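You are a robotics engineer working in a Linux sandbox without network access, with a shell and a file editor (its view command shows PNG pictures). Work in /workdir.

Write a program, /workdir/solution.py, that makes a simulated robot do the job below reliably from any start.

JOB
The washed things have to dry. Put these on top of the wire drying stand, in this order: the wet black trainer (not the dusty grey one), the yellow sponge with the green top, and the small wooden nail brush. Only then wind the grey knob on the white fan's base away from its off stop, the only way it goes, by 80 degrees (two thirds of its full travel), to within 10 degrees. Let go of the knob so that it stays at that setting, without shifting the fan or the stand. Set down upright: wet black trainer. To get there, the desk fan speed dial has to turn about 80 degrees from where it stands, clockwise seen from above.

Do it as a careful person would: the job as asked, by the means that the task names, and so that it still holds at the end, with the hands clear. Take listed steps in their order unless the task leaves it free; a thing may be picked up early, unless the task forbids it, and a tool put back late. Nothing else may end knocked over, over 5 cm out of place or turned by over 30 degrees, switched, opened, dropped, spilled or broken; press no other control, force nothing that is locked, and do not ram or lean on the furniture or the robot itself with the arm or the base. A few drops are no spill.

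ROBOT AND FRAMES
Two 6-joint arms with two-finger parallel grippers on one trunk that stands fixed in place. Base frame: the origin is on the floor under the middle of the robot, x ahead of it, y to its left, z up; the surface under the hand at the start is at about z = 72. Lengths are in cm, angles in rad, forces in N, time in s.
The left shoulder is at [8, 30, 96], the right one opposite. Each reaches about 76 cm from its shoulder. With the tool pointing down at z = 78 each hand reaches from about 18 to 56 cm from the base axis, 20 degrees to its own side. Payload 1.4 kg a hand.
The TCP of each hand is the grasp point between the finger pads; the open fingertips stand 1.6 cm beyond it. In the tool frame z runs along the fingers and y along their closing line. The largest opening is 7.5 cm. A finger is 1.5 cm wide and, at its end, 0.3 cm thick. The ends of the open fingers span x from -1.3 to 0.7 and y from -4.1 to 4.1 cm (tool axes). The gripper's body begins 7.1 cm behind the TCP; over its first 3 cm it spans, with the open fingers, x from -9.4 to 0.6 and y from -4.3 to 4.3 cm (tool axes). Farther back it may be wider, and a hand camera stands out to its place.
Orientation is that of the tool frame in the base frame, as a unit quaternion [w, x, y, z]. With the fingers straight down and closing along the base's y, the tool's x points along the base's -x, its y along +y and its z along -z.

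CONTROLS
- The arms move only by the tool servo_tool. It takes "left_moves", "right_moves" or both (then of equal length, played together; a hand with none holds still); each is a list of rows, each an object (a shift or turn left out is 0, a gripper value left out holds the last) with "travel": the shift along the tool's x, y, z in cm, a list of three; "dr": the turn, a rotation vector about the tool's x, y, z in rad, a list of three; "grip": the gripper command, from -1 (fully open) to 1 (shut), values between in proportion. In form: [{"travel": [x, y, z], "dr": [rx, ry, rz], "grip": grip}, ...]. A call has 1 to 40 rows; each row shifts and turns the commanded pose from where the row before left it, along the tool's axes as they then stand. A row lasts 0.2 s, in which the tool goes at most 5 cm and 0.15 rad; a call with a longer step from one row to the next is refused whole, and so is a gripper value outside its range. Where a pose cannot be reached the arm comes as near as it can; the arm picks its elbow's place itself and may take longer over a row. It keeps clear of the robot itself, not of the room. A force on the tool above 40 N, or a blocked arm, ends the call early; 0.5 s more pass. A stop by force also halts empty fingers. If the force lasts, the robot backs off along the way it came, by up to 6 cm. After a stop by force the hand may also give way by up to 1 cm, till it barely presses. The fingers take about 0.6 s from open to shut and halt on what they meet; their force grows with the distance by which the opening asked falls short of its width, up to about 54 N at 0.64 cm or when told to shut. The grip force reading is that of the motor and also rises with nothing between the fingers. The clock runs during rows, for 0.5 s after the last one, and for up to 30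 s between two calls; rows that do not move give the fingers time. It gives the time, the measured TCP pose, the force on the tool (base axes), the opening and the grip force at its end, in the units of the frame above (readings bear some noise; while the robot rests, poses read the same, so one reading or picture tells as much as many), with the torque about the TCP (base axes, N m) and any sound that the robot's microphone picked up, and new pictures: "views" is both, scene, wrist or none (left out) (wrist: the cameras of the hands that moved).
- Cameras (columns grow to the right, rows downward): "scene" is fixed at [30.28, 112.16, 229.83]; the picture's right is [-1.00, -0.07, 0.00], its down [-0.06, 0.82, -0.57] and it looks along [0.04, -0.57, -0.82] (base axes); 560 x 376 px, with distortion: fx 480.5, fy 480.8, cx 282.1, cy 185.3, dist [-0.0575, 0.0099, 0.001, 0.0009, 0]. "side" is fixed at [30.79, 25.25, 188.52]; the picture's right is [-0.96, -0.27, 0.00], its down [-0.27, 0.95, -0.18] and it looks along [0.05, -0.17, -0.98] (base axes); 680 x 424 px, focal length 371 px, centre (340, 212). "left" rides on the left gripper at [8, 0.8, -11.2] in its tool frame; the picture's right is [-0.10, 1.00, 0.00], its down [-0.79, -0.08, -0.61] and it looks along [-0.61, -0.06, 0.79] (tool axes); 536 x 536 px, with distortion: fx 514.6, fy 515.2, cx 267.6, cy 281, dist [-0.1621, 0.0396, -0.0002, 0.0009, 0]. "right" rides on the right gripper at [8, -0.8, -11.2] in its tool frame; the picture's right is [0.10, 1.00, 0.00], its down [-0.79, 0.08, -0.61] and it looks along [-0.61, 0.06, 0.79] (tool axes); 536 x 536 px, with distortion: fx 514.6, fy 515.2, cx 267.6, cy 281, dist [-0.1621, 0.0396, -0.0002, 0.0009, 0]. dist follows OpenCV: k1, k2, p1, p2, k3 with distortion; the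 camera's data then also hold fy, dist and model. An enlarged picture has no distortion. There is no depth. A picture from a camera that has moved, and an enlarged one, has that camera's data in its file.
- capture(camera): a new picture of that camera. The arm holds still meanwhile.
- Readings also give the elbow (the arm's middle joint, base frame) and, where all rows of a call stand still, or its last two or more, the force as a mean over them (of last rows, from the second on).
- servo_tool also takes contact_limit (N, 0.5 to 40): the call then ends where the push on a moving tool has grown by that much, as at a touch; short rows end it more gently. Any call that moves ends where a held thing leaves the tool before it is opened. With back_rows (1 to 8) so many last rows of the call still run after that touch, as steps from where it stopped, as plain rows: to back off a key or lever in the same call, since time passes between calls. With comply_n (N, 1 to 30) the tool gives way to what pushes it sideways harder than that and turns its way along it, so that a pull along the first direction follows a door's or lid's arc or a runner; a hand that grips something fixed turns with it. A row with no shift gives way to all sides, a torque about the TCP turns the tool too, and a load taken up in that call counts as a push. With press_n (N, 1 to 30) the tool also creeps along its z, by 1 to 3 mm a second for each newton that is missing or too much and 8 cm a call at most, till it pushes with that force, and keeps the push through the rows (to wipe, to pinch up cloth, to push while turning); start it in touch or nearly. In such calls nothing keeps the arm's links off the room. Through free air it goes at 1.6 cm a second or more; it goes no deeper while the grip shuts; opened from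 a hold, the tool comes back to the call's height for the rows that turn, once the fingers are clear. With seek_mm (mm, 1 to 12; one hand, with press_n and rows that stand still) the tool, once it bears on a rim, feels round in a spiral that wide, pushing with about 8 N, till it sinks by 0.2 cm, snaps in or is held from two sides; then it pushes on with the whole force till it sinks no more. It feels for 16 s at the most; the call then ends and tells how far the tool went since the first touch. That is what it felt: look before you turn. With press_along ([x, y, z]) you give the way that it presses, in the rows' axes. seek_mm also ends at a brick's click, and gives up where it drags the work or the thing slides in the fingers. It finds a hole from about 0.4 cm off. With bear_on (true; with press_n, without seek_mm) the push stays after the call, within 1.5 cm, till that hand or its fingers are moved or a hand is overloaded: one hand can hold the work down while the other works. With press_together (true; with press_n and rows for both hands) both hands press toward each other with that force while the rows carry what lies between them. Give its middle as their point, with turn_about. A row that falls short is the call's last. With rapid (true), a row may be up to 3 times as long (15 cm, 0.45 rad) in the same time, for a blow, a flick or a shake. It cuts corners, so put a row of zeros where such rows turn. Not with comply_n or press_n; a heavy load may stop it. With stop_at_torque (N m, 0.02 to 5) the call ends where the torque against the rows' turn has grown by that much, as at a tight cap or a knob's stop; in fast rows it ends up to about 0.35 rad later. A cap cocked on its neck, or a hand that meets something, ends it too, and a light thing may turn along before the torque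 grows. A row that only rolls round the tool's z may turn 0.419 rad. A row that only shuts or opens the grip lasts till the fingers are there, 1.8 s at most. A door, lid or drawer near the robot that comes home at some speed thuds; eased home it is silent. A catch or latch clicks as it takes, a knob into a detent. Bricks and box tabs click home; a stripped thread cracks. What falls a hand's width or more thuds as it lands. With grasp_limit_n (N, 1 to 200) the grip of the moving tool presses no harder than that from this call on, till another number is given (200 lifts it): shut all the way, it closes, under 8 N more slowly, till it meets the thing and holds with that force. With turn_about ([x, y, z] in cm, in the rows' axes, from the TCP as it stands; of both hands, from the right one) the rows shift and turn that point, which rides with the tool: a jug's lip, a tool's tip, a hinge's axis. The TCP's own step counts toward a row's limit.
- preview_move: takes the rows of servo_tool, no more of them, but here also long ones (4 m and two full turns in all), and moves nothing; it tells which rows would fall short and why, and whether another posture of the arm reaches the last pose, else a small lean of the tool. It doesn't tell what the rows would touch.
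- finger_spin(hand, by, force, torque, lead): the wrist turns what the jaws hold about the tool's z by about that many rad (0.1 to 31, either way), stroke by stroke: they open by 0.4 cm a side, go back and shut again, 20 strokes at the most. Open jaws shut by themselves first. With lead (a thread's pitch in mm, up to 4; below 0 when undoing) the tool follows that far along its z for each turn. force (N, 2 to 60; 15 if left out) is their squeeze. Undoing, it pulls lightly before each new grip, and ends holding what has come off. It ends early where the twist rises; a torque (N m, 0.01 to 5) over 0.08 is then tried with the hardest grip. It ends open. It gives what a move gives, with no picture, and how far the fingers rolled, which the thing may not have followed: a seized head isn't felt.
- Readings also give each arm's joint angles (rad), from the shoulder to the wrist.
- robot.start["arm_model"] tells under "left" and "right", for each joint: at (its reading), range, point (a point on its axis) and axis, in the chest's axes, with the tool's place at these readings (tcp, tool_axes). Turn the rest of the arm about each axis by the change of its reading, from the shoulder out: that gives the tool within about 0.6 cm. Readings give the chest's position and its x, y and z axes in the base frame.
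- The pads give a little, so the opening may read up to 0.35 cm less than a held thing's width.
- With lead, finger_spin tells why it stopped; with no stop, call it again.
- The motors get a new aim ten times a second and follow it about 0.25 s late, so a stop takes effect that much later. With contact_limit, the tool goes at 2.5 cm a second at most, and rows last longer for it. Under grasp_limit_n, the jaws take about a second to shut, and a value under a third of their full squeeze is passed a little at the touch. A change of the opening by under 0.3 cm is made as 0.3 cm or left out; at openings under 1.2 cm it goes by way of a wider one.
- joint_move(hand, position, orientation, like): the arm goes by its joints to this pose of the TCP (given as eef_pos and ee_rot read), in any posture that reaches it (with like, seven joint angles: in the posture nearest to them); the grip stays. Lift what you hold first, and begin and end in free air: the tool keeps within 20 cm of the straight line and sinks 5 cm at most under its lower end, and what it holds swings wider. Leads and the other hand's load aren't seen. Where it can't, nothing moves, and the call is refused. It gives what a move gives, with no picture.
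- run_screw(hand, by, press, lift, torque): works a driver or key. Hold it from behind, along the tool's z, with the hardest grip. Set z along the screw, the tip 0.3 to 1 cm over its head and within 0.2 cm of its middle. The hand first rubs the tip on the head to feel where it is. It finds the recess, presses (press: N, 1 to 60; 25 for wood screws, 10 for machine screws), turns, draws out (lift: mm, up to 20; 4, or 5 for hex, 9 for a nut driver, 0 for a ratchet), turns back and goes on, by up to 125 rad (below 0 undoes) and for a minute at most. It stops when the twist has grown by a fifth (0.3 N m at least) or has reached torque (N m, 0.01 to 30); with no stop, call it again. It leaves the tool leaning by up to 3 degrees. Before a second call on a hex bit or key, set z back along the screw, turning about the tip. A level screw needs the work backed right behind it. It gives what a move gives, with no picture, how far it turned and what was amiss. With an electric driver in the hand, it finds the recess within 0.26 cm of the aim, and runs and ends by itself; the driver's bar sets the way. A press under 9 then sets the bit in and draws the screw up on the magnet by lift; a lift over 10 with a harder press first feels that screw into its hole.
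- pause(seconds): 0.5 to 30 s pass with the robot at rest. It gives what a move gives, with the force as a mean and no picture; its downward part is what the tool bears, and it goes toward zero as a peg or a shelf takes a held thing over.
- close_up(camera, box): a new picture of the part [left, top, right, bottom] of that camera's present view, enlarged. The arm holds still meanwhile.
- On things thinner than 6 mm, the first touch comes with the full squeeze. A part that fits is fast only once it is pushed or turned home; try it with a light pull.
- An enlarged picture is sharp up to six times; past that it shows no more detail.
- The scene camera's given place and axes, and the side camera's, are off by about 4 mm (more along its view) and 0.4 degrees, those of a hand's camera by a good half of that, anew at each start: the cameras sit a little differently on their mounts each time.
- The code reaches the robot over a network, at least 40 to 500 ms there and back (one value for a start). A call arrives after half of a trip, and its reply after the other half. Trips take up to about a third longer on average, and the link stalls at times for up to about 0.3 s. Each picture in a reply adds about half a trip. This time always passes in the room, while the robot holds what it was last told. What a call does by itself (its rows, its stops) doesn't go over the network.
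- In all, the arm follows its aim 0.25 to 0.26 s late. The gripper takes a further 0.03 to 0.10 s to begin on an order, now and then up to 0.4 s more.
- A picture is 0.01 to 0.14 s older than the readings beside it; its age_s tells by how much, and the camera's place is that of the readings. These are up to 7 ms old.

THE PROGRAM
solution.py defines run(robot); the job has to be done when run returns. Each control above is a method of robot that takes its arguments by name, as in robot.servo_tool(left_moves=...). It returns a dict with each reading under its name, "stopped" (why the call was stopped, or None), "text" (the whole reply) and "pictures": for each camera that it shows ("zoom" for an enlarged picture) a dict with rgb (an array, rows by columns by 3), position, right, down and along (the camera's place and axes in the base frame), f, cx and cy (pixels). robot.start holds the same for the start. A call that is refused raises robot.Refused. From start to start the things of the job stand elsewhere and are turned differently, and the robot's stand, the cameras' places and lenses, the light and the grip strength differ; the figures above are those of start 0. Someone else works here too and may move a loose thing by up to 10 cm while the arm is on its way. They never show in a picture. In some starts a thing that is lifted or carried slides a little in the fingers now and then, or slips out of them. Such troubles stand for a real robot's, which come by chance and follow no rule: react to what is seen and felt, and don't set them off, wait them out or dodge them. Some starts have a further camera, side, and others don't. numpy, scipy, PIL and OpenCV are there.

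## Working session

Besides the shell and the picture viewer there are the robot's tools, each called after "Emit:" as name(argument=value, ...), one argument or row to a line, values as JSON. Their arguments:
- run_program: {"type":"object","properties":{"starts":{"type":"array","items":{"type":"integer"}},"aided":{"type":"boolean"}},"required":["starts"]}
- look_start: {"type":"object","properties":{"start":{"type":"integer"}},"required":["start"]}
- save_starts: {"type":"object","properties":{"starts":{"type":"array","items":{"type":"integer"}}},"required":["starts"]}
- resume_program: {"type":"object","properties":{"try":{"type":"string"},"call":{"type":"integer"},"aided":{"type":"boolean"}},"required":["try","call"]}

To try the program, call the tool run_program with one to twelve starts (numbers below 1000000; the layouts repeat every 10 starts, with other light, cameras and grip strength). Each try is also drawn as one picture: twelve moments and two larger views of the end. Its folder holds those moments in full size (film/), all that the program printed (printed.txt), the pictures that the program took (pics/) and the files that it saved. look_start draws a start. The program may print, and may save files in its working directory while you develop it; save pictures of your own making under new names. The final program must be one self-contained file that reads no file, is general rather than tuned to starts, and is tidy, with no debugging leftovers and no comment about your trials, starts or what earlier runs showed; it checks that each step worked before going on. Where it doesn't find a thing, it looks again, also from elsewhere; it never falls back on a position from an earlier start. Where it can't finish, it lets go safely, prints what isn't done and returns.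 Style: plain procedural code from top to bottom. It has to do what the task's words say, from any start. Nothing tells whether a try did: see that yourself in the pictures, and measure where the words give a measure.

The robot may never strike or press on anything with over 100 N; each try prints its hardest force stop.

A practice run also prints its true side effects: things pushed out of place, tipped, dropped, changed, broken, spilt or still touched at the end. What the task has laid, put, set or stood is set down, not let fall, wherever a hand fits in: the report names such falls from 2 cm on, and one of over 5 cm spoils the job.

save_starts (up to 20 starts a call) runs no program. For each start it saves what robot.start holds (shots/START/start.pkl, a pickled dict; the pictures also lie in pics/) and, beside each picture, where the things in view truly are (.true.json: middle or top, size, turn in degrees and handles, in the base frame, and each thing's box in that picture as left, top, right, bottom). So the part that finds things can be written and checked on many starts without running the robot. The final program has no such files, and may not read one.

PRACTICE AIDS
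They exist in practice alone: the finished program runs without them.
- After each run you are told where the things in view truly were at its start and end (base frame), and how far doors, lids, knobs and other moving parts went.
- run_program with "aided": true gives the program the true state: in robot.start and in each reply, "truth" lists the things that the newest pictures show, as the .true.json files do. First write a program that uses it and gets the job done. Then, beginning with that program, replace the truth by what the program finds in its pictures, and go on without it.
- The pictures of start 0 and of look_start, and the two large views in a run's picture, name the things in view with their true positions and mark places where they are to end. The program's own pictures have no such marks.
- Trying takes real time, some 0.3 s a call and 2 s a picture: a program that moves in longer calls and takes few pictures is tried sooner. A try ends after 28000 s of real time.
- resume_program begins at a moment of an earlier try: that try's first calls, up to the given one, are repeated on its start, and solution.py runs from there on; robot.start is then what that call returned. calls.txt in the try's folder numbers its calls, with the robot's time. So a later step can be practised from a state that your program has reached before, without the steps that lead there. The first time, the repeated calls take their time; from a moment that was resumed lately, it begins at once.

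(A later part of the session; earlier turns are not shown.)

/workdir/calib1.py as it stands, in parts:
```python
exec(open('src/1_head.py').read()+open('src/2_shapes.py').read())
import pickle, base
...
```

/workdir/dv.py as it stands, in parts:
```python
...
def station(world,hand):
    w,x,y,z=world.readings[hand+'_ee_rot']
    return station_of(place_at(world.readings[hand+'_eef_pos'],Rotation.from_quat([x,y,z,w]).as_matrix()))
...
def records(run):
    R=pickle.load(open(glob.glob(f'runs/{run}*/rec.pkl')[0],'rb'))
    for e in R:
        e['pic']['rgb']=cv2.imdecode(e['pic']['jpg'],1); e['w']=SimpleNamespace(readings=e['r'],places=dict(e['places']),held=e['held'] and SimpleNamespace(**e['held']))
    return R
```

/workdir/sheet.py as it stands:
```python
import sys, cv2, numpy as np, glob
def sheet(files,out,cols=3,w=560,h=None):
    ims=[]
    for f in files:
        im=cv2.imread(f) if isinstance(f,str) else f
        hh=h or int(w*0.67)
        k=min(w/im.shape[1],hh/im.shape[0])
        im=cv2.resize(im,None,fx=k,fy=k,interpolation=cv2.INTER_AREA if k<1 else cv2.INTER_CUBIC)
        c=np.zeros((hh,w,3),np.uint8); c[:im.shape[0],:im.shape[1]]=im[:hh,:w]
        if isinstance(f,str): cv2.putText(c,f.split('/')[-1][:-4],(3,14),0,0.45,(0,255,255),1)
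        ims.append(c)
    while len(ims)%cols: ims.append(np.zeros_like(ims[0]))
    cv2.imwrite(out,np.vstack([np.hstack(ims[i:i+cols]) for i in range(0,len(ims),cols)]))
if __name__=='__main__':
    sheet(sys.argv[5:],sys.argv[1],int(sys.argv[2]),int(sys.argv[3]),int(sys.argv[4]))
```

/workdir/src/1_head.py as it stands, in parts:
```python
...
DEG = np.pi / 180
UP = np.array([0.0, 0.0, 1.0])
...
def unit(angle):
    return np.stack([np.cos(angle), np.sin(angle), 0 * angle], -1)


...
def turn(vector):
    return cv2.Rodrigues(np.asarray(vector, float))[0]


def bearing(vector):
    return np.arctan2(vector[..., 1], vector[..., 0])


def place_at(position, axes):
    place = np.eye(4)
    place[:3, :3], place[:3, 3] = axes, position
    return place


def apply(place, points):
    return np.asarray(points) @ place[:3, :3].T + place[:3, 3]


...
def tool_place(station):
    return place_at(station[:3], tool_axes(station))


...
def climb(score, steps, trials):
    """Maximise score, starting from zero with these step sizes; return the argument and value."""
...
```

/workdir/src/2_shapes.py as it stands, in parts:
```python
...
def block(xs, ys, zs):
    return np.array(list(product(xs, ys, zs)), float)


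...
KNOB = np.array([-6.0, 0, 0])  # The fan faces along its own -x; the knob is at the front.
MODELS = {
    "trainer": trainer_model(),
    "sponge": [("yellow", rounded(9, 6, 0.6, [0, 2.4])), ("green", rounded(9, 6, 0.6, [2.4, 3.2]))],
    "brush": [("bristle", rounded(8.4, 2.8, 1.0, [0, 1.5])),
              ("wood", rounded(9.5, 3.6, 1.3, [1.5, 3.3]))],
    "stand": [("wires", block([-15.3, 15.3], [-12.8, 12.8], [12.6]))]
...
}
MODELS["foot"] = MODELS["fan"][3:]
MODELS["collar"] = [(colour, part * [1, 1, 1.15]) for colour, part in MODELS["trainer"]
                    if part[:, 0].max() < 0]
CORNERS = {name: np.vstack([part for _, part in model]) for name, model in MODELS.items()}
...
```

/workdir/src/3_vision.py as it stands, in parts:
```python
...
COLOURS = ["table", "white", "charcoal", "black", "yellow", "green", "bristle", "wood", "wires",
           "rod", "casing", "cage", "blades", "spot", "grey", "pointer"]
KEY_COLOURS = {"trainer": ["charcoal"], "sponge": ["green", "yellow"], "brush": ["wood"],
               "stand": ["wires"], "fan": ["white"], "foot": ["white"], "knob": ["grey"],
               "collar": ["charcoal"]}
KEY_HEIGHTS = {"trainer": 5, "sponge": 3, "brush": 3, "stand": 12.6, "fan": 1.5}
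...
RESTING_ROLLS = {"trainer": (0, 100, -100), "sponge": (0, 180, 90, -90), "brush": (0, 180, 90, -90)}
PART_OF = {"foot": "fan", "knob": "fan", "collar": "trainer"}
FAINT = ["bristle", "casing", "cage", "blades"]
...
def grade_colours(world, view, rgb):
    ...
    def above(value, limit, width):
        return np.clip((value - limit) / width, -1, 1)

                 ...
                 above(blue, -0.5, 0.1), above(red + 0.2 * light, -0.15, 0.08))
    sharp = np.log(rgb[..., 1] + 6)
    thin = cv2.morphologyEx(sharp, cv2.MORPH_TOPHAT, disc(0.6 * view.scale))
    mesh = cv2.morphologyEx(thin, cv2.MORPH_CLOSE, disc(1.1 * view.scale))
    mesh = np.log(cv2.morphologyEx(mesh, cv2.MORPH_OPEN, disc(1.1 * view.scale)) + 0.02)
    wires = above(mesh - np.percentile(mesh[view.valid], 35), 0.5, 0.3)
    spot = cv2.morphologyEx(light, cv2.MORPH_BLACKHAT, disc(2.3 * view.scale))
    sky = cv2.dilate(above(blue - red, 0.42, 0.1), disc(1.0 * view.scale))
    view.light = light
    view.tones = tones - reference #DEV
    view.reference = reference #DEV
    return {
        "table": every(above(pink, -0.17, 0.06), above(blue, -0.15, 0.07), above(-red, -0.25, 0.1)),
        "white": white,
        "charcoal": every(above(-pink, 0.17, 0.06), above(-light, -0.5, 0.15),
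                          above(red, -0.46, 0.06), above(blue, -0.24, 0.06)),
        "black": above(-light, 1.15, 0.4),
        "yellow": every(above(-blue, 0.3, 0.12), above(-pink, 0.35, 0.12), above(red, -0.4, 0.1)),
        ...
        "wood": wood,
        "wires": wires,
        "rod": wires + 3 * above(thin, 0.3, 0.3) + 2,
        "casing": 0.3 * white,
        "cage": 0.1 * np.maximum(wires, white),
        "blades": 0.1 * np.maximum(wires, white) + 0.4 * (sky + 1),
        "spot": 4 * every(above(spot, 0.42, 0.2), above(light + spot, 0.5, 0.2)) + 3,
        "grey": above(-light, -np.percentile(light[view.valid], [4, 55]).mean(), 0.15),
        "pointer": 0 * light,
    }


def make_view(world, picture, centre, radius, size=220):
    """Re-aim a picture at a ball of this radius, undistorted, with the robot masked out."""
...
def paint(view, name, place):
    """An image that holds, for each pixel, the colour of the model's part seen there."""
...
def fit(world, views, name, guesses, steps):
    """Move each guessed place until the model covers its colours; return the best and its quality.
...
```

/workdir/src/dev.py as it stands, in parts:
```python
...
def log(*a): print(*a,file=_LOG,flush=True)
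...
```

View /workdir/v/a.png

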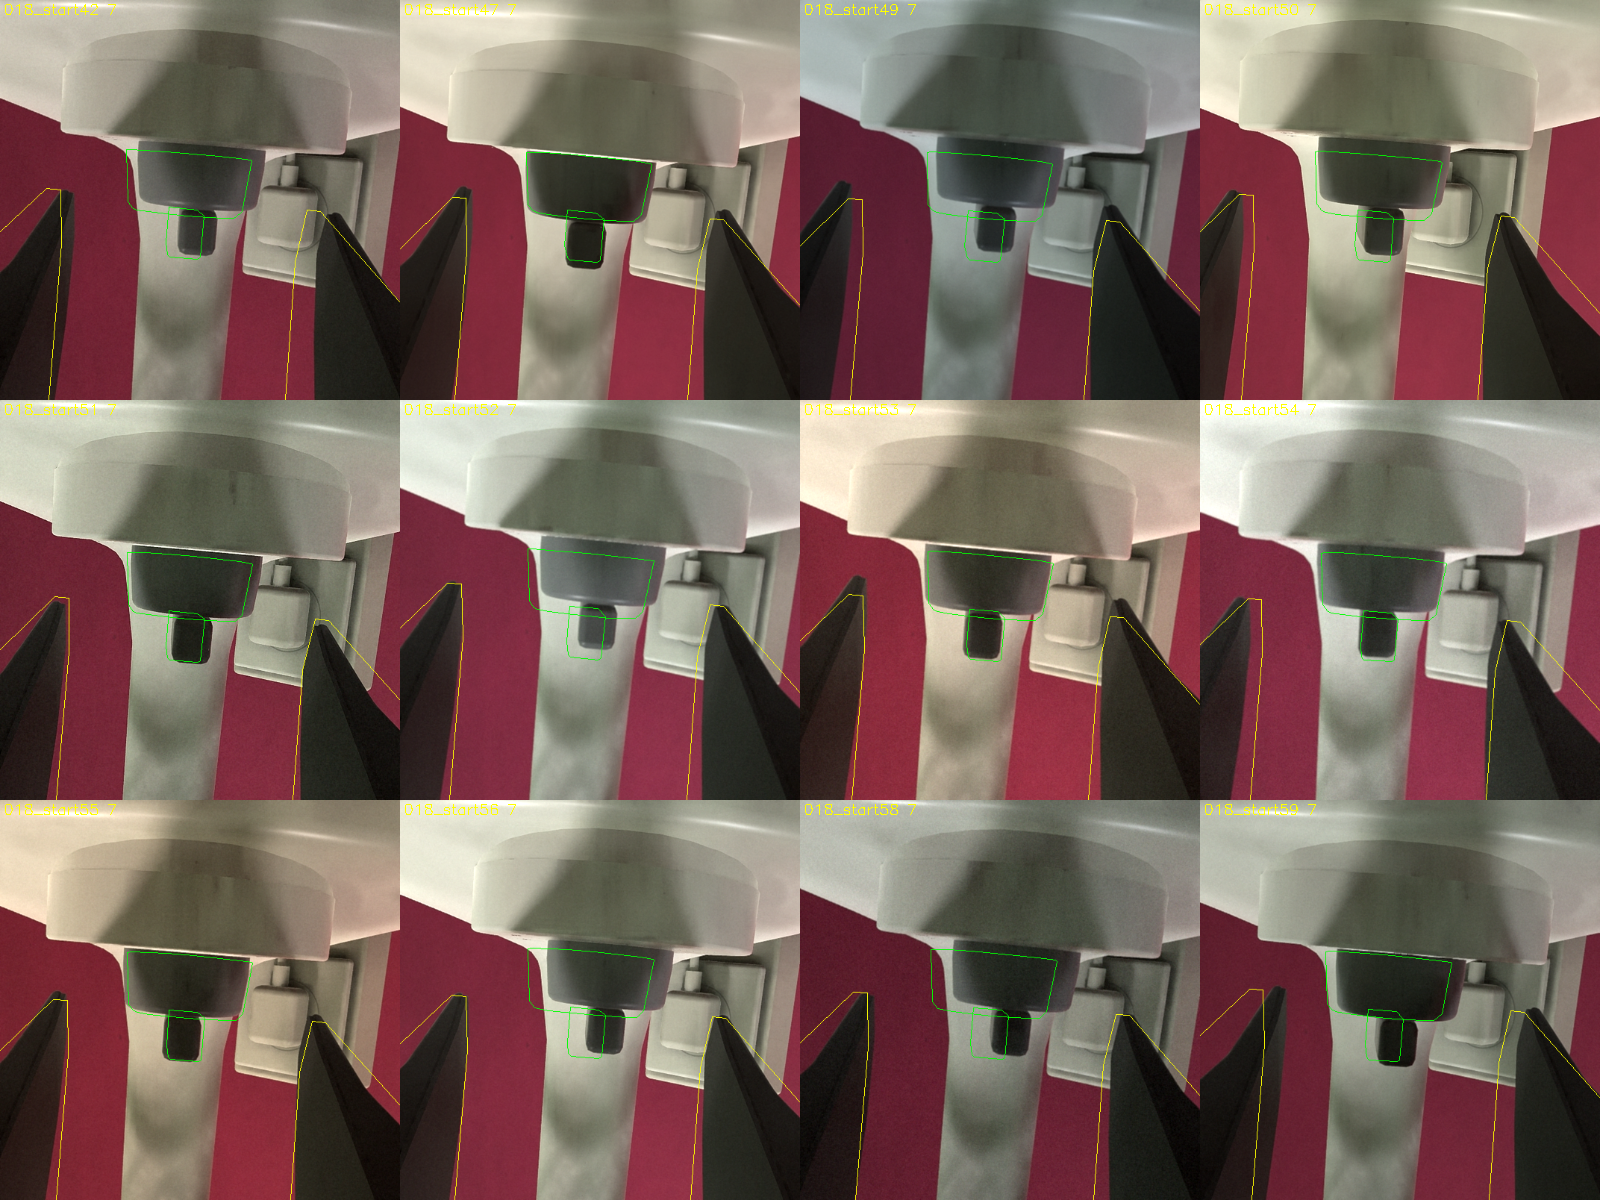

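```bash
cd /workdir; export OMP_NUM_THREADS=1 OPENBLAS_NUM_THREADS=1; python - <<'E'
p='src/3_vision.py'; s=open(p).read()
s=s.replace('"spot", "grey", "pointer"]','"spot", "grey", "pointer", "dark"]')
s=s.replace('''"collar": ["charcoal"]}''','''"collar": ["charcoal"], "profile": ["dark"], "fingers": ["dark"]}''')
s=s.replace('''PART_OF = {"foot": "fan", "knob": "fan", "collar": "trainer"}''','''PART_OF = {"foot": "fan", "knob": "fan", "profile": "fan", "fingers": "fan", "collar": "trainer"}''')
s=s.replace('''    view.light = light
''','''    shade = np.log(rgb.max(-1) + 6)
    view.light = light
''')
s=s.replace('''        "pointer": 0 * light,
''','''        "pointer": 0 * light,
        "dark": above(cv2.GaussianBlur(shade, (0, 0), 0.4 * view.scale), shade, 0.2),
''')
open(p,'w').write(s)
p='src/2_shapes.py'; s=open(p).read()
s=s.replace('''MODELS["foot"] = MODELS["fan"][3:]
''','''MODELS["foot"] = MODELS["fan"][3:]
MODELS["profile"] = [("dark", part) for _, part in MODELS["knob"][:2]]
''')
open(p,'w').write(s)
E
cat > t11.py <<'E'
exec(open('dv.py').read())
import re
def fingers(p,opening=5.4):
    parts=[]
    for side in (1,-1):
        sec=[block([xa,xb],[side*(opening/2+i),side*(opening/2+t)],[z]) for xa,xb,i,t,z in p]
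        parts+=[np.vstack(sec[k:k+2]) for k in range(len(sec)-1)]
    return parts
def setm(p):
    MODELS['fingers']=[('dark',q) for q in fingers(p)]; CORNERS['fingers']=np.vstack(fingers(p))
D=[]
for run in sorted(glob.glob('runs/018_*')):
    run=run[5:]; R=records(run); idx=[int(x) for x in re.findall(r'snap #(\d+)',open(glob.glob(f'runs/{run}*/log.txt')[0]).read())]
    for i in idx:
        e=R[i]; w=e['w']; fan=e['places']['fan']; v=make_view(w,e['pic'],apply(fan,KNOB+5*UP),4.4,400); v.valid[:]=True
        D.append((run,w,v,fan,tool_place(station(w,'right'))))
P=np.array([[-1.0,0.5,0,0.25,1.6],[-2.6,0.5,0,0.7,-1.0],[-9.4,0.6,0,2.4,-5.3]])
if __name__=='__main__':
  for it in range(3):
    setm(P); F=[fit(w,[v],'fingers',[T],(0.25,0.25,0.25,0,0,0))[0] for _,w,v,fan,T in D[::2]]
    off=np.array([(np.linalg.inv(d[4])@f)[:3,3] for d,f in zip(D[::2],F)]); print('mean',off.mean(0).round(2),'sd',off.std(0).round(2))
    F=[f@place_at(-off.mean(0),np.eye(3)) for f in F]
    def sc(x):
        setm(P+x.reshape(3,5)); return sum(d[2].grades[-1][paint(d[2],'fingers',f)>0].sum() for d,f in zip(D[::2],F))
    x,val=climb(sc,np.array([[.3,.15,.05,.08,.1],[.4,.15,.05,.15,.4],[0,0,0,.3,0]]).ravel(),900); P=P+x.reshape(3,5); print(P.round(2).tolist(),val)
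  np.save('v/fing.npy',P)
E
time python t11.py
```

```text
mean [ 0.09  0.01 -0.15] sd [0.15 0.2  0.23]
[[-0.31, 0.65, -0.04, 0.24, 1.39], [-3.02, 0.75, 0.03, 0.6, -1.31], [-9.4, 0.6, 0.0, 2.45, -5.3]] 150291.828125
mean [-0.01  0.01  0.01] sd [0.16 0.2  0.23]
[[-0.48, 0.68, -0.03, 0.21, 1.35], [-2.87, 0.76, 0.0, 0.62, -1.47], [-9.4, 0.6, 0.0, 2.69, -5.3]] 151011.90625
mean [-0.01  0.01  0.01] sd [0.15 0.2  0.22]
[[-0.47, 0.71, -0.04, 0.19, 1.31], [-2.81, 0.76, -0.02, 0.65, -1.58], [-9.4, 0.6, 0.0, 2.82, -5.3]] 151304.078125
real	0m45.619s
user	0m44.927s
sys	0m0.712s
```

```bash
cd /workdir; export OMP_NUM_THREADS=1 OPENBLAS_NUM_THREADS=1; cat > t12.py <<'E'
src=open('t11.py').read().split("if __name__")[0].replace("glob.glob('runs/018_*')","glob.glob('runs/01[5-8]_*')"); exec(src)
setm([(-0.5,0.7,0,0.2,1.35), (-2.8,0.75,0,0.65,-1.5), (-9.4,0.6,0,2.7,-5.3)])
ims=[]
for k,(run,w,v,fan,T) in enumerate(D):
    ang=20*(run[:3]<'018' and k%4>1)
    G=fan@place_at(KNOB,turn(-UP*ang*DEG))
    F,qf=fit(w,[v],'fingers',[T],(0.25,0.25,0.25,0,0,0)); K,qk=fit(w,[v],'profile',[G],(0.3,0.3,0.4,0,0,0))
    corr=(K-G)[:3,3]-(F-T)[:3,3]
    rel=apply(np.linalg.inv(K),F[:3,3]); a=bearing(np.linalg.inv(K)[:3,:3]@T[:3,2])
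    print(run,'qf %.2f qk %.2f'%(qf,qk),'cam',(np.linalg.inv(T)@F)[:3,3].round(2),'corr',(corr@fan[:3,:3]).round(2),'back %.2f lat %.2f h %.2f'%(-rel@unit(a),rel@unit(a+np.pi/2),rel[2]))
    im=np.clip(v.rgb[:,:,::-1]*1.3,0,255).astype(np.uint8)
    for n,p in(('fingers',F),('profile',K)): im[cv2.morphologyEx(paint(v,n,p),cv2.MORPH_GRADIENT,np.ones((2,2),np.uint8))>0]=(0,255,0)
    ims.append(im)
sheet(ims[:36],'v/a.png',8,200,200)
E
python t12.py
```

```text
015_start42 qf 0.27 qk 0.25 cam [-0.01  0.29 -0.17] corr [ 0.27  0.02 -0.27] back 3.79 lat 0.05 h 5.92
015_start42 qf 0.26 qk 0.23 cam [-0.01  0.3  -0.16] corr [1.69 0.19 0.25] back 2.71 lat 0.01 h 4.29
015_start42 qf 0.23 qk 0.17 cam [ 0.06  0.31 -0.28] corr [ 0.37 -0.   -0.46] back 3.90 lat 0.02 h 6.04
015_start42 qf 0.23 qk 0.22 cam [ 0.08  0.28 -0.29] corr [1.87 0.23 0.06] back 2.87 lat 0.05 h 4.49
016_start49 qf 0.12 qk 0.04 cam [ 0.22 -0.23  0.04] corr [-0.17  0.47 -0.16] back 3.37 lat -0.68 h 5.63
016_start49 qf 0.23 qk 0.19 cam [ 0.23 -0.27 -0.08] corr [1.6  0.92 0.25] back 2.86 lat -0.66 h 4.29
016_start49 qf 0.12 qk -0.01 cam [ 0.44 -0.25 -0.44] corr [ 0.83  0.5  -0.38] back 4.45 lat -0.36 h 6.03
016_start49 qf 0.29 qk 0.21 cam [ 0.5  -0.23 -0.56] corr [ 1.42  0.57 -0.28] back 2.39 lat -0.32 h 5.03
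017_start47 qf 0.28 qk 0.36 cam [0.08 0.07 0.09] corr [-0.42 -0.04  0.09] back 3.13 lat -0.00 h 5.43
017_start47 qf 0.24 qk 0.20 cam [ 0.09  0.06 -0.03] corr [1.48 0.34 0.87] back 2.27 lat 0.17 h 3.84
017_start47 qf 0.25 qk 0.22 cam [-0.01  0.07  0.19] corr [-0.02  0.01 -0.08] back 3.61 lat -0.16 h 5.46
017_start47 qf 0.24 qk 0.24 cam [0.01 0.09 0.05] corr [1.47 0.31 0.46] back 2.48 lat -0.07 h 4.16
018_start42 qf 0.14 qk 0.10 cam [ 0.01  0.32 -0.2 ] corr [ 0.08 -0.02 -0.29] back 3.70 lat -0.10 h 6.02
018_start42 qf 0.22 qk 0.28 cam [ 0.03  0.3  -0.26] corr [ 0.91 -0.21 -0.05] back 1.51 lat 0.22 h 5.37
018_start47 qf 0.27 qk 0.40 cam [0.01 0.09 0.25] corr [-0.44 -0.04  0.14] back 3.10 lat 0.01 h 5.70
018_start47 qf 0.25 qk 0.32 cam [-0.    0.1   0.24] corr [ 0.95 -0.18  0.56] back 3.20 lat 0.03 h 4.32
018_start49 qf 0.22 qk 0.24 cam [ 0.28 -0.21  0.03] corr [ 0.1   0.45 -0.09] back 3.62 lat -0.59 h 6.00
018_start49 qf 0.06 qk 0.13 cam [ 0.3  -0.24 -0.08] corr [1.39 0.47 0.12] back 2.15 lat -0.51 h 4.84
018_start50 qf 0.26 qk 0.33 cam [ 0.01 -0.2  -0.05] corr [-0.59  0.36 -0.32] back 2.94 lat -0.40 h 6.12
018_start50 qf 0.11 qk 0.16 cam [ 0.02 -0.26 -0.09] corr [ 0.49  0.24 -0.16] back 1.36 lat -0.29 h 5.32
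018_start51 qf 0.22 qk 0.35 cam [-0.21 -0.08  0.05] corr [-0.46  0.25 -0.29] back 3.16 lat -0.20 h 6.13
018_start51 qf 0.22 qk 0.24 cam [-0.22 -0.11 -0.03] corr [ 0.47  0.04 -0.09] back 1.22 lat -0.02 h 5.39
018_start52 qf 0.41 qk 0.12 cam [-0.01  0.01 -0.11] corr [ 0.42  0.3  -0.38] back 4.08 lat -0.43 h 5.97
018_start52 qf 0.10 qk 0.14 cam [-0.   -0.01 -0.21] corr [ 1.34  0.12 -0.18] back 2.19 lat -0.36 h 5.33
018_start53 qf 0.28 qk 0.37 cam [0.12 0.01 0.42] corr [-0.01 -0.06  0.18] back 3.64 lat -0.02 h 5.64
018_start53 qf 0.20 qk 0.27 cam [0.12 0.02 0.32] corr [ 1.26 -0.3   0.51] back 2.08 lat 0.25 h 4.62
018_start54 qf 0.28 qk 0.38 cam [-0.13 -0.27  0.07] corr [-0.19  0.22 -0.29] back 3.42 lat -0.18 h 6.19
018_start54 qf 0.24 qk 0.29 cam [-0.1  -0.3  -0.03] corr [ 0.63 -0.16 -0.09] back 1.22 lat 0.21 h 5.34
018_start55 qf 0.26 qk 0.39 cam [-0.16 -0.1   0.41] corr [-0.01  0.04 -0.01] back 3.50 lat -0.03 h 5.92
018_start55 qf 0.22 qk 0.26 cam [-0.11 -0.1   0.35] corr [ 0.99 -0.09  0.27] back 1.61 lat 0.20 h 5.01
018_start56 qf 0.10 qk 0.11 cam [-0.13  0.03  0.16] corr [-0.07  0.45 -0.26] back 3.49 lat -0.46 h 6.18
018_start56 qf 0.13 qk 0.17 cam [-0.12  0.    0.09] corr [1.07 0.44 0.05] back 1.82 lat -0.40 h 5.22
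018_start58 qf 0.13 qk 0.12 cam [-0.19  0.12  0.2 ] corr [-0.31  0.41 -0.3 ] back 3.38 lat -0.47 h 6.11
018_start58 qf 0.15 qk 0.15 cam [-0.19  0.07  0.11] corr [ 0.74  0.46 -0.14] back 1.51 lat -0.30 h 5.33
018_start59 qf 0.25 qk 0.39 cam [-0.3   0.42  0.54] corr [-0.85 -0.1  -0.05] back 2.75 lat 0.07 h 5.73
018_start59 qf 0.16 qk 0.21 cam [-0.29  0.42  0.4 ] corr [ 0.61 -0.16  0.2 ] back 1.28 lat -0.01 h 5.05
```

View /workdir/v/a.png

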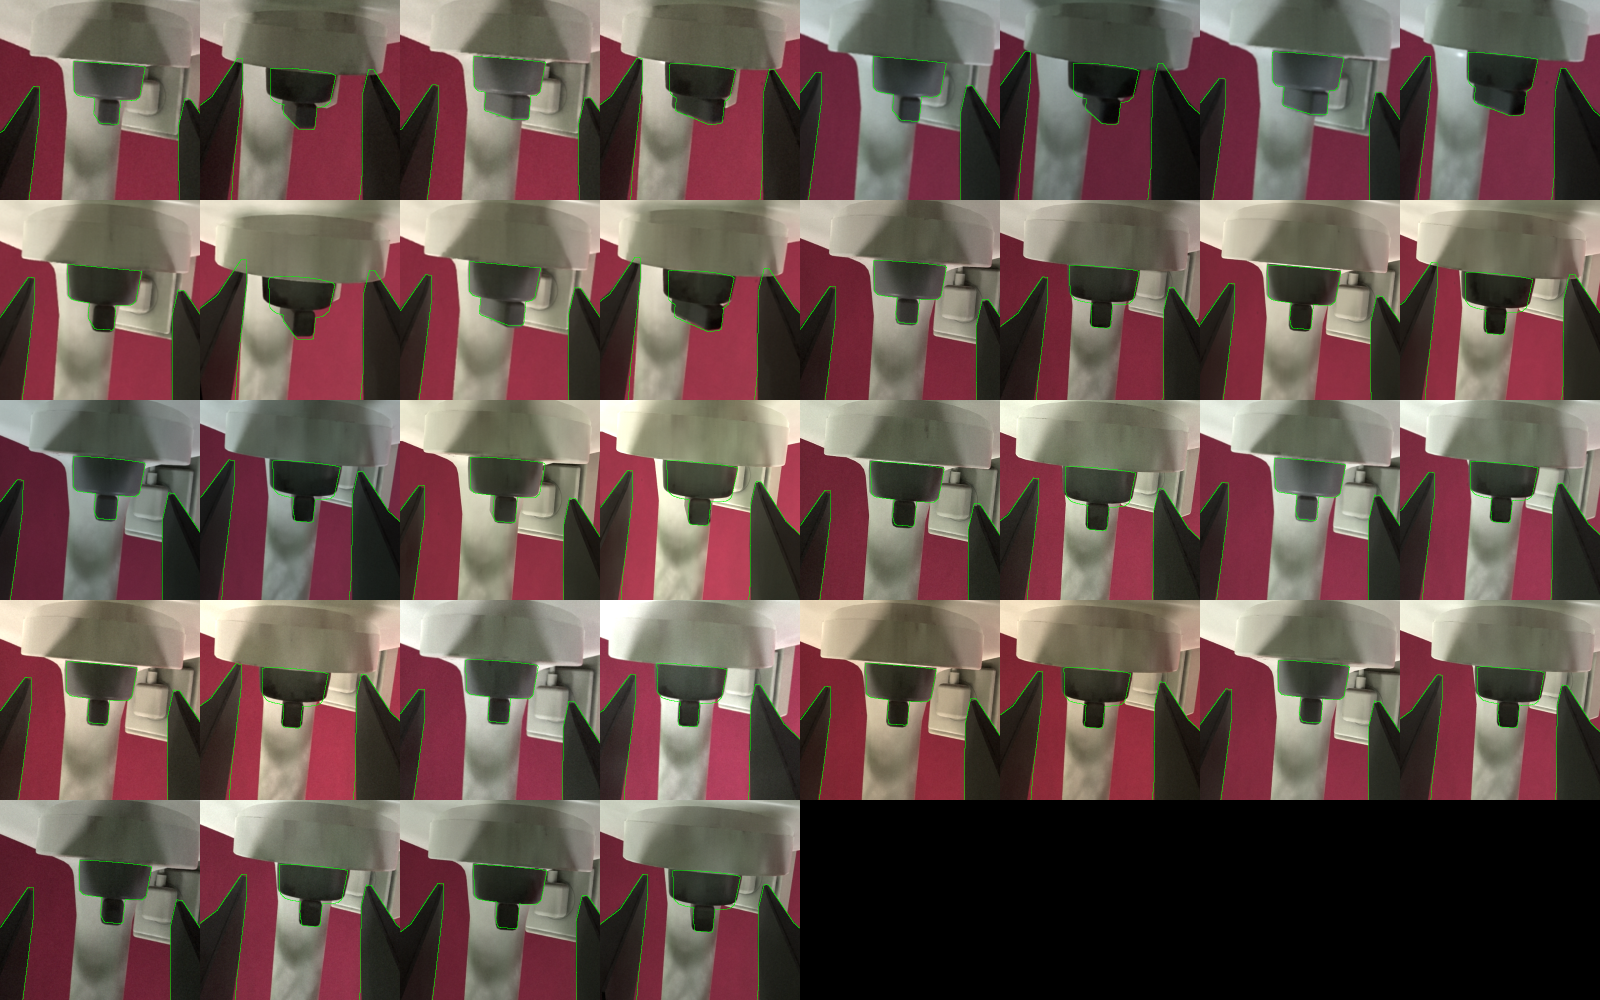

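```bash
cd /workdir; for d in runs/01[0-4]_*; do echo -n "${d#runs/}: "; awk '/fit foot/{exit} 1' $d/log.txt | grep -E "== plan|left the tool|STOP|grip 1.00|thud" | awk '/== plan/{printf "%s ", substr($3,1,2)} /grip 1.00/{printf "(%s) ", $13} /left the/{printf "LEFT "} /STOP/{printf "STOP "} /thud/{printf "THUD "}'; echo; done
```

```text
010_start4: (0.67) STOP STOP STOP STOP STOP (3.87) STOP (3.58) STOP 
011_start0: (0.94) (0.92) (4.95) (3.57) (3.56) 
011_start1: STOP STOP STOP STOP STOP STOP 
011_start3: 
011_start5: 
012_start1: (0.86) (0.86) (4.67) 
012_start2: (0.68) (0.68) (5.15) 
012_start3: (1.03) (0.97) 
012_start5: (0.6) (0.57) 
012_start6: (0.67) (0.64) (5.18) (3.53) (3.53) 
012_start7: (0.64) (0.64) (4.73) (3.56) (3.56) 
013_start11: tr tr (0.65) (0.63) sp (4.85) 
013_start12: tr tr (1.18) (0.87) sp (4.84) sp sp 
013_start13: tr (0.69) (0.67) LEFT STOP tr (0.73) (0.73) sp (5.14) br br (3.59) (3.59) 
013_start14: tr (0.64) (0.64) sp (5.17) br (3.58) (3.56) 
013_start15: tr (0.63) (0.63) sp (4.98) 
013_start16: tr (0.98) (0.92) sp (5.19) br (3.54) (3.53) LEFT STOP br (3.56) (3.56) 
013_start8: tr (0.93) (0.9) sp (4.93) 
013_start9: tr tr (1.04) (1.0) sp (5.03) br (3.58) (3.56) 
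014_start40: tr (0.99) (0.88) sp (4.93) br br br br (3.57) (3.57) 
014_start41: tr STOP (0.68) (0.68) sp (4.72) br (3.56) (3.55) 
014_start42: tr (1.19) (0.92) sp (4.83) br br (3.56) (3.54) 
014_start43: tr (0.73) (0.72) sp (4.91) br (3.61) (3.6) 
014_start44: tr (0.59) (0.56) sp (4.96) br (3.57) (3.56) 
014_start45: tr tr (0.63) (0.63) sp (4.97) br (3.57) (3.53) 
014_start46: tr (0.87) (0.87) sp (4.9) br br br br br br br br 
014_start47: tr (0.97) (0.94) sp (4.91) br (3.55) (3.55) 
014_start48: tr (0.9) (0.87) sp (5.08) br (3.57) (3.57) 
014_start49: tr tr (1.01) (0.97) sp (5.34) br (3.59) (3.55) 
```

```bash
cd /workdir; for s in 13 16; do echo "--- $s"; grep -B9 -A14 -m1 "left the tool" runs/013_start$s/log.txt | cut -c1-160 | sed 's/  */ /g'; done; echo; awk '/== plan.*brush/{f=1} f' runs/014_start40/log.txt | grep -E "plan|fit|search|truth n" | head -24 | cut -c1-140| sed 's/  */ /g'; grep -B3 -A3 STOP runs/014_start41/log.txt | cut -c1-170
```

```text
--- 13
 truth wet trainer [49.7, 29.0, 77.6] -175.0 1 
 43.8 l n1 grip 1.00 55.4 32.5 78.8 -0.6 7.9 40.7 w 0.69 F [1 0 0] 
 44.9 l n1 grip 1.00 55.4 32.5 78.8 -0.8 7.9 40.5 w 0.67 F [-1 0 2] 
 truth wet trainer [47.7, 28.9, 78.9] -174.0 5 
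 46.6 l n4 53.5 32.5 79.8 -0.7 7.5 35.9 w 0.67 F [ 0 0 -6] 
 truth wet trainer [49.4, 28.9, 81.3] -174.0 2 
 48.3 l n4 55.1 32.5 82.7 -0.5 8.2 39.5 w 0.67 F [ 6 0 -5] 
 path 58.4 21.7 94.1 -6.3 8.1 39.6 > 58.8 20.2 94.3 -6.4 8.1 39.8 > 61.8 10.0 95.1 -8.8 8.0 40.0
 truth wet trainer [52.6, 27.0, 77.5] -179.0 0 
 50.8 l n16 57.2 27.6 89.2 -3.1 8.3 41.7 w 0.0 F [0 0 0] STOP stopped in row 5 (left hand): the held thing left the tool; the commanded p 
 path 38.2 30.2 94.8 3.6 4.2 28.1 > 21.8 32.9 99.8 9.6 0.0 15.7 > 21.0 33.0 100.0 10.0 0.0 15.0
 54.9 l n14 21.3 32.9 100.2 9.8 0.4 15.6 w 0.0 F [ 1 -1 2] 
 search trainer #5 q 0.74 (array([52.2, 27.2, 72. ]), array([0., 0., 1.])) err [-0.4 0.2 0. 1.3] tilt 0
== plan trainer ('left', '58.2 30.0 77.8 2.3 8.0 40.0', '3.5', '->', '61.8 10.0 90.6 -8.8 8.0 40.0', '6.2')
 66.6 l n1 grip -1.00 21.2 32.9 100.2 9.9 0.4 15.4 w 7.5 F [ 1 -1 1] 
 path 22.6 32.8 99.6 9.6 0.4 16.5 > 31.1 31.9 97.0 7.4 4.2 23.5 > 53.8 29.8 86.3 2.3 8.0 40.0
 70.8 l n14 53.1 29.8 86.2 2.6 7.2 39.7 w 7.5 F [-7 0 1] 
 fit collar #6 q 0.59 up [0. 0.] moved 1.8 err [-0.3 -0.4 1.7 1.3] tilt 0
 73.8 l n6 58.6 29.3 84.8 2.4 7.8 40.4 w 7.5 F [-7 1 -1] 
 75.1 l n2 58.6 29.3 84.4 2.1 8.2 40.9 w 7.5 F [-2 0 3] 
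 fit collar #7 q 0.64 up [0. 0.] moved 0.4 err [-0.3 -0.3 1.3 1.3] tilt 0
 77.2 l n1 grip -0.17 58.6 29.3 84.3 2.1 8.2 40.8 w 4.41 F [0 1 1] 
 78.6 l n2 58.1 29.4 83.0 2.0 8.3 39.8 w 4.41 F [ 2 -1 2] 
 79.8 l n1 58.2 29.6 82.4 2.2 8.0 39.6 w 4.41 F [3 0 2] 
--- 16
 148.1 l n1 29.1 12.8 77.0 -105.7 0.1 10.0 w 6.17 F [-1 -1 2] 
 149.5 l n2 29.2 12.8 75.4 -105.7 0.1 10.0 w 6.17 F [0 0 2] 
 150.7 l n2 28.9 12.9 74.1 -106.1 -0.8 9.7 w 6.17 F [-1 0 2] 
 151.7 l n1 29.3 12.6 73.9 -105.8 0.8 10.4 w 6.17 F [0 0 2] 
 fit brush #20 q 0.78 up [0. 0.] moved 0.5 err [-0.1 -0.4 -0.1 -2.1] tilt 0
 truth nail brush [29.3, 13.4, 73.7] -104.0 0 
 154.6 l n1 grip 1.00 29.2 12.7 73.8 -105.9 0.4 10.4 w 3.54 F [-2 2 1] 
 156.0 l n1 grip 1.00 29.2 12.7 73.8 -105.7 0.4 10.3 w 3.53 F [-2 0 2] 
 truth nail brush [28.5, 13.4, 73.7] -108.0 0 
 159.5 l n5 28.8 13.0 77.4 -105.7 -0.9 9.8 w 0.0 F [0 0 0] STOP stopped in row 5 (left hand): the held thing left the tool; the commanded p 
 160.8 l n1 grip -0.65 28.8 13.0 77.4 -105.7 -1.0 9.6 w 6.15 F [-1 0 0] 
 163.2 l n8 28.7 14.0 85.5 -105.8 -1.8 9.4 w 6.15 F [-1 -1 -2] 
 path 19.9 27.3 96.0 -21.5 -0.9 14.7 > 21.0 32.6 99.6 7.0 0.0 14.9 > 21.0 33.0 100.0 10.0 0.0 15.0
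 168.3 l n19 21.0 32.9 100.0 9.0 -0.9 15.6 w 6.15 F [-1 -2 -3] 
 search brush #22 q 0.65 (array([28.1, 13.7, 72. ]), array([0., 0., 1.])) err [-0.4 0.3 0. 0.6] tilt 0
== plan brush ('left', '28.1 13.7 74.3 -107.4 0.0 20.0', '2.4', '->', '41.3 -1.8 87.1 -83.8 0.0 20.0', '12.5')
 179.8 l n1 grip -1.00 21.1 32.9 100.0 9.5 -1.0 15.7 w 7.5 F [-1 -2 -2] 
 path 19.9 32.0 102.5 -0.6 -1.0 16.2 > 18.3 27.9 100.8 -12.6 -0.5 16.3 > 28.7 15.5 82.8 -107.4 0.0 20.0
 184.7 l n18 28.7 16.0 82.8 -106.6 -0.5 19.3 w 7.5 F [-3 2 0] 
 fit brush #23 q 0.58 up [0. 0.] moved 1.2 err [-0.3 -0.5 0.3 -5. ] tilt 0
 186.8 l n4 28.3 12.8 80.7 -112.9 0.5 19.9 w 7.5 F [-2 1 1] 
 188.0 l n1 28.4 12.6 79.9 -113.2 0.4 20.3 w 7.5 F [-2 2 2] 
 fit brush #24 q 0.52 up [0. 0.] moved 3.4 err [ -0.8 0.2 2.9 -19.8] tilt 0
 189.7 l n1 grip -0.65 28.3 12.6 79.9 -113.3 0.2 20.2 w 6.2 F [0 1 1] 

== plan brush ('left', '32.5 13.7 74.3 -115.9 0.0 28.0', '1.6', '->', '44.7 7.6 87.1 -45.5 0.0 28.0', '12.4')
 fit brush #15 q 0.85 up [0. 0.] moved 1.8 err [-0.8 -1.5 -0.4 -2.3] tilt 0
 fit brush #16 q 0.81 up [0. 0.] moved 0.8 err [-0.4 -0.9 -0.3 -1.2] tilt 0
 fit brush #17 q 0.57 up [0. 0.] moved 2.8 err [-0. 0.9 1.5 -7.3] tilt 0
 search brush #19 q 0.87 (array([31.6, 12. , 72. ]), array([0., 0., 1.])) err [0.1 0. 0. 0.1] tilt 0
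== plan brush ('left', '32.6 13.8 74.3 -116.9 0.0 28.0', '1.7', '->', '44.7 7.6 87.1 -45.5 0.0 28.0', '12.4')
 fit brush #20 q 0.84 up [0. 0.] moved 2.0 err [-0.9 -1.5 -0.4 -2.4] tilt 0
 fit brush #21 q 0.81 up [0. 0.] moved 0.8 err [-0.4 -1. -0.4 -1.6] tilt 0
 fit brush #22 q 0.44 up [0. 0.] moved 2.9 err [-0.2 0.8 1.6 -8.3] tilt 0
 search brush #24 q 0.87 (array([31.6, 12. , 72. ]), array([0., 0., 1.])) err [0.1 0. 0. 0. ] tilt 0
== plan brush ('left', '32.5 13.8 74.3 -117.0 0.0 28.0', '1.7', '->', '44.7 7.6 87.1 -45.5 0.0 28.0', '12.5')
 fit brush #25 q 0.84 up [0. 0.] moved 1.9 err [-0.9 -1.5 -0.4 -2. ] tilt 0
 fit brush #26 q 0.82 up [0. 0.] moved 0.9 err [-0.3 -0.9 -0.2 -1.5] tilt 0
 fit brush #27 q 0.54 up [0. 0.] moved 2.9 err [ 0. 1.1 1.6 -7.7] tilt 0
 search brush #28 q 0.92 (array([28. , 12.3, 73.8]), array([ 0.9, -0.5, 0. ])) err [-3.5 0.3 1.8 -2.9] tilt 0
== plan brush ('left', '29.4 11.5 74.3 60.1 0.0 20.0', '3.4', '->', '47.3 5.5 87.1 -85.5 0.0 20.0', '14.3')
 fit brush #29 q 0.86 up [ 50. -27.] moved 1.3 err [-3. -0.1 2.8 -1.2] tilt 0
 fit brush #30 q 0.82 up [ 51. -25.] moved 0.5 err [-3.2 -0.3 3.1 0.8] tilt 0
 fit brush #31 q 0.73 up [ 49. -29.] moved 1.2 err [-2.9 0.7 3.6 -3.6] tilt 0
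 truth nail brush [30.8, 12.5, 73.7] 66.0 1 
 truth nail brush [30.5, 12.7, 77.2] 66.0 0 
 truth nail brush [47.4, 4.0, 91.0] -82.0 3 
 truth nail brush [47.4, 4.0, 90.5] -82.0 3 
 fit stand #33 q 0.73 up [0. 0.] moved 0.3 err [-0. -0.1 0. 0.9] tilt 0
  37.7 l n2  27.9 37.8 79.1 -68.1 -8.2 22.1 w 4.39 F [ 0 -1  2]  
      truth wet trainer [33.0, 32.5, 77.5] -66.0 0 
  39.0 l n2  27.9 37.8 78.1 -68.2 -7.3 22.1 w 4.37 F [-3 -1  6]  
  40.4 l n1  27.7 37.5 78.0 -68.2 -8.4 23.0 w 4.39 F [ 1 -1  0] STOP stopped in row 1 (left hand): the force on the tool changed by as much as w 
      truth wet trainer [33.3, 32.5, 77.6] -65.0 1 
  43.9 l n1 grip 1.00 27.9 37.6 78.0 -68.5 -8.0 22.7 w 0.68 F [0 1 2]  
  44.8 l n1 grip 1.00 27.9 37.6 78.0 -68.5 -8.0 22.7 w 0.68 F [0 0 3]  
```

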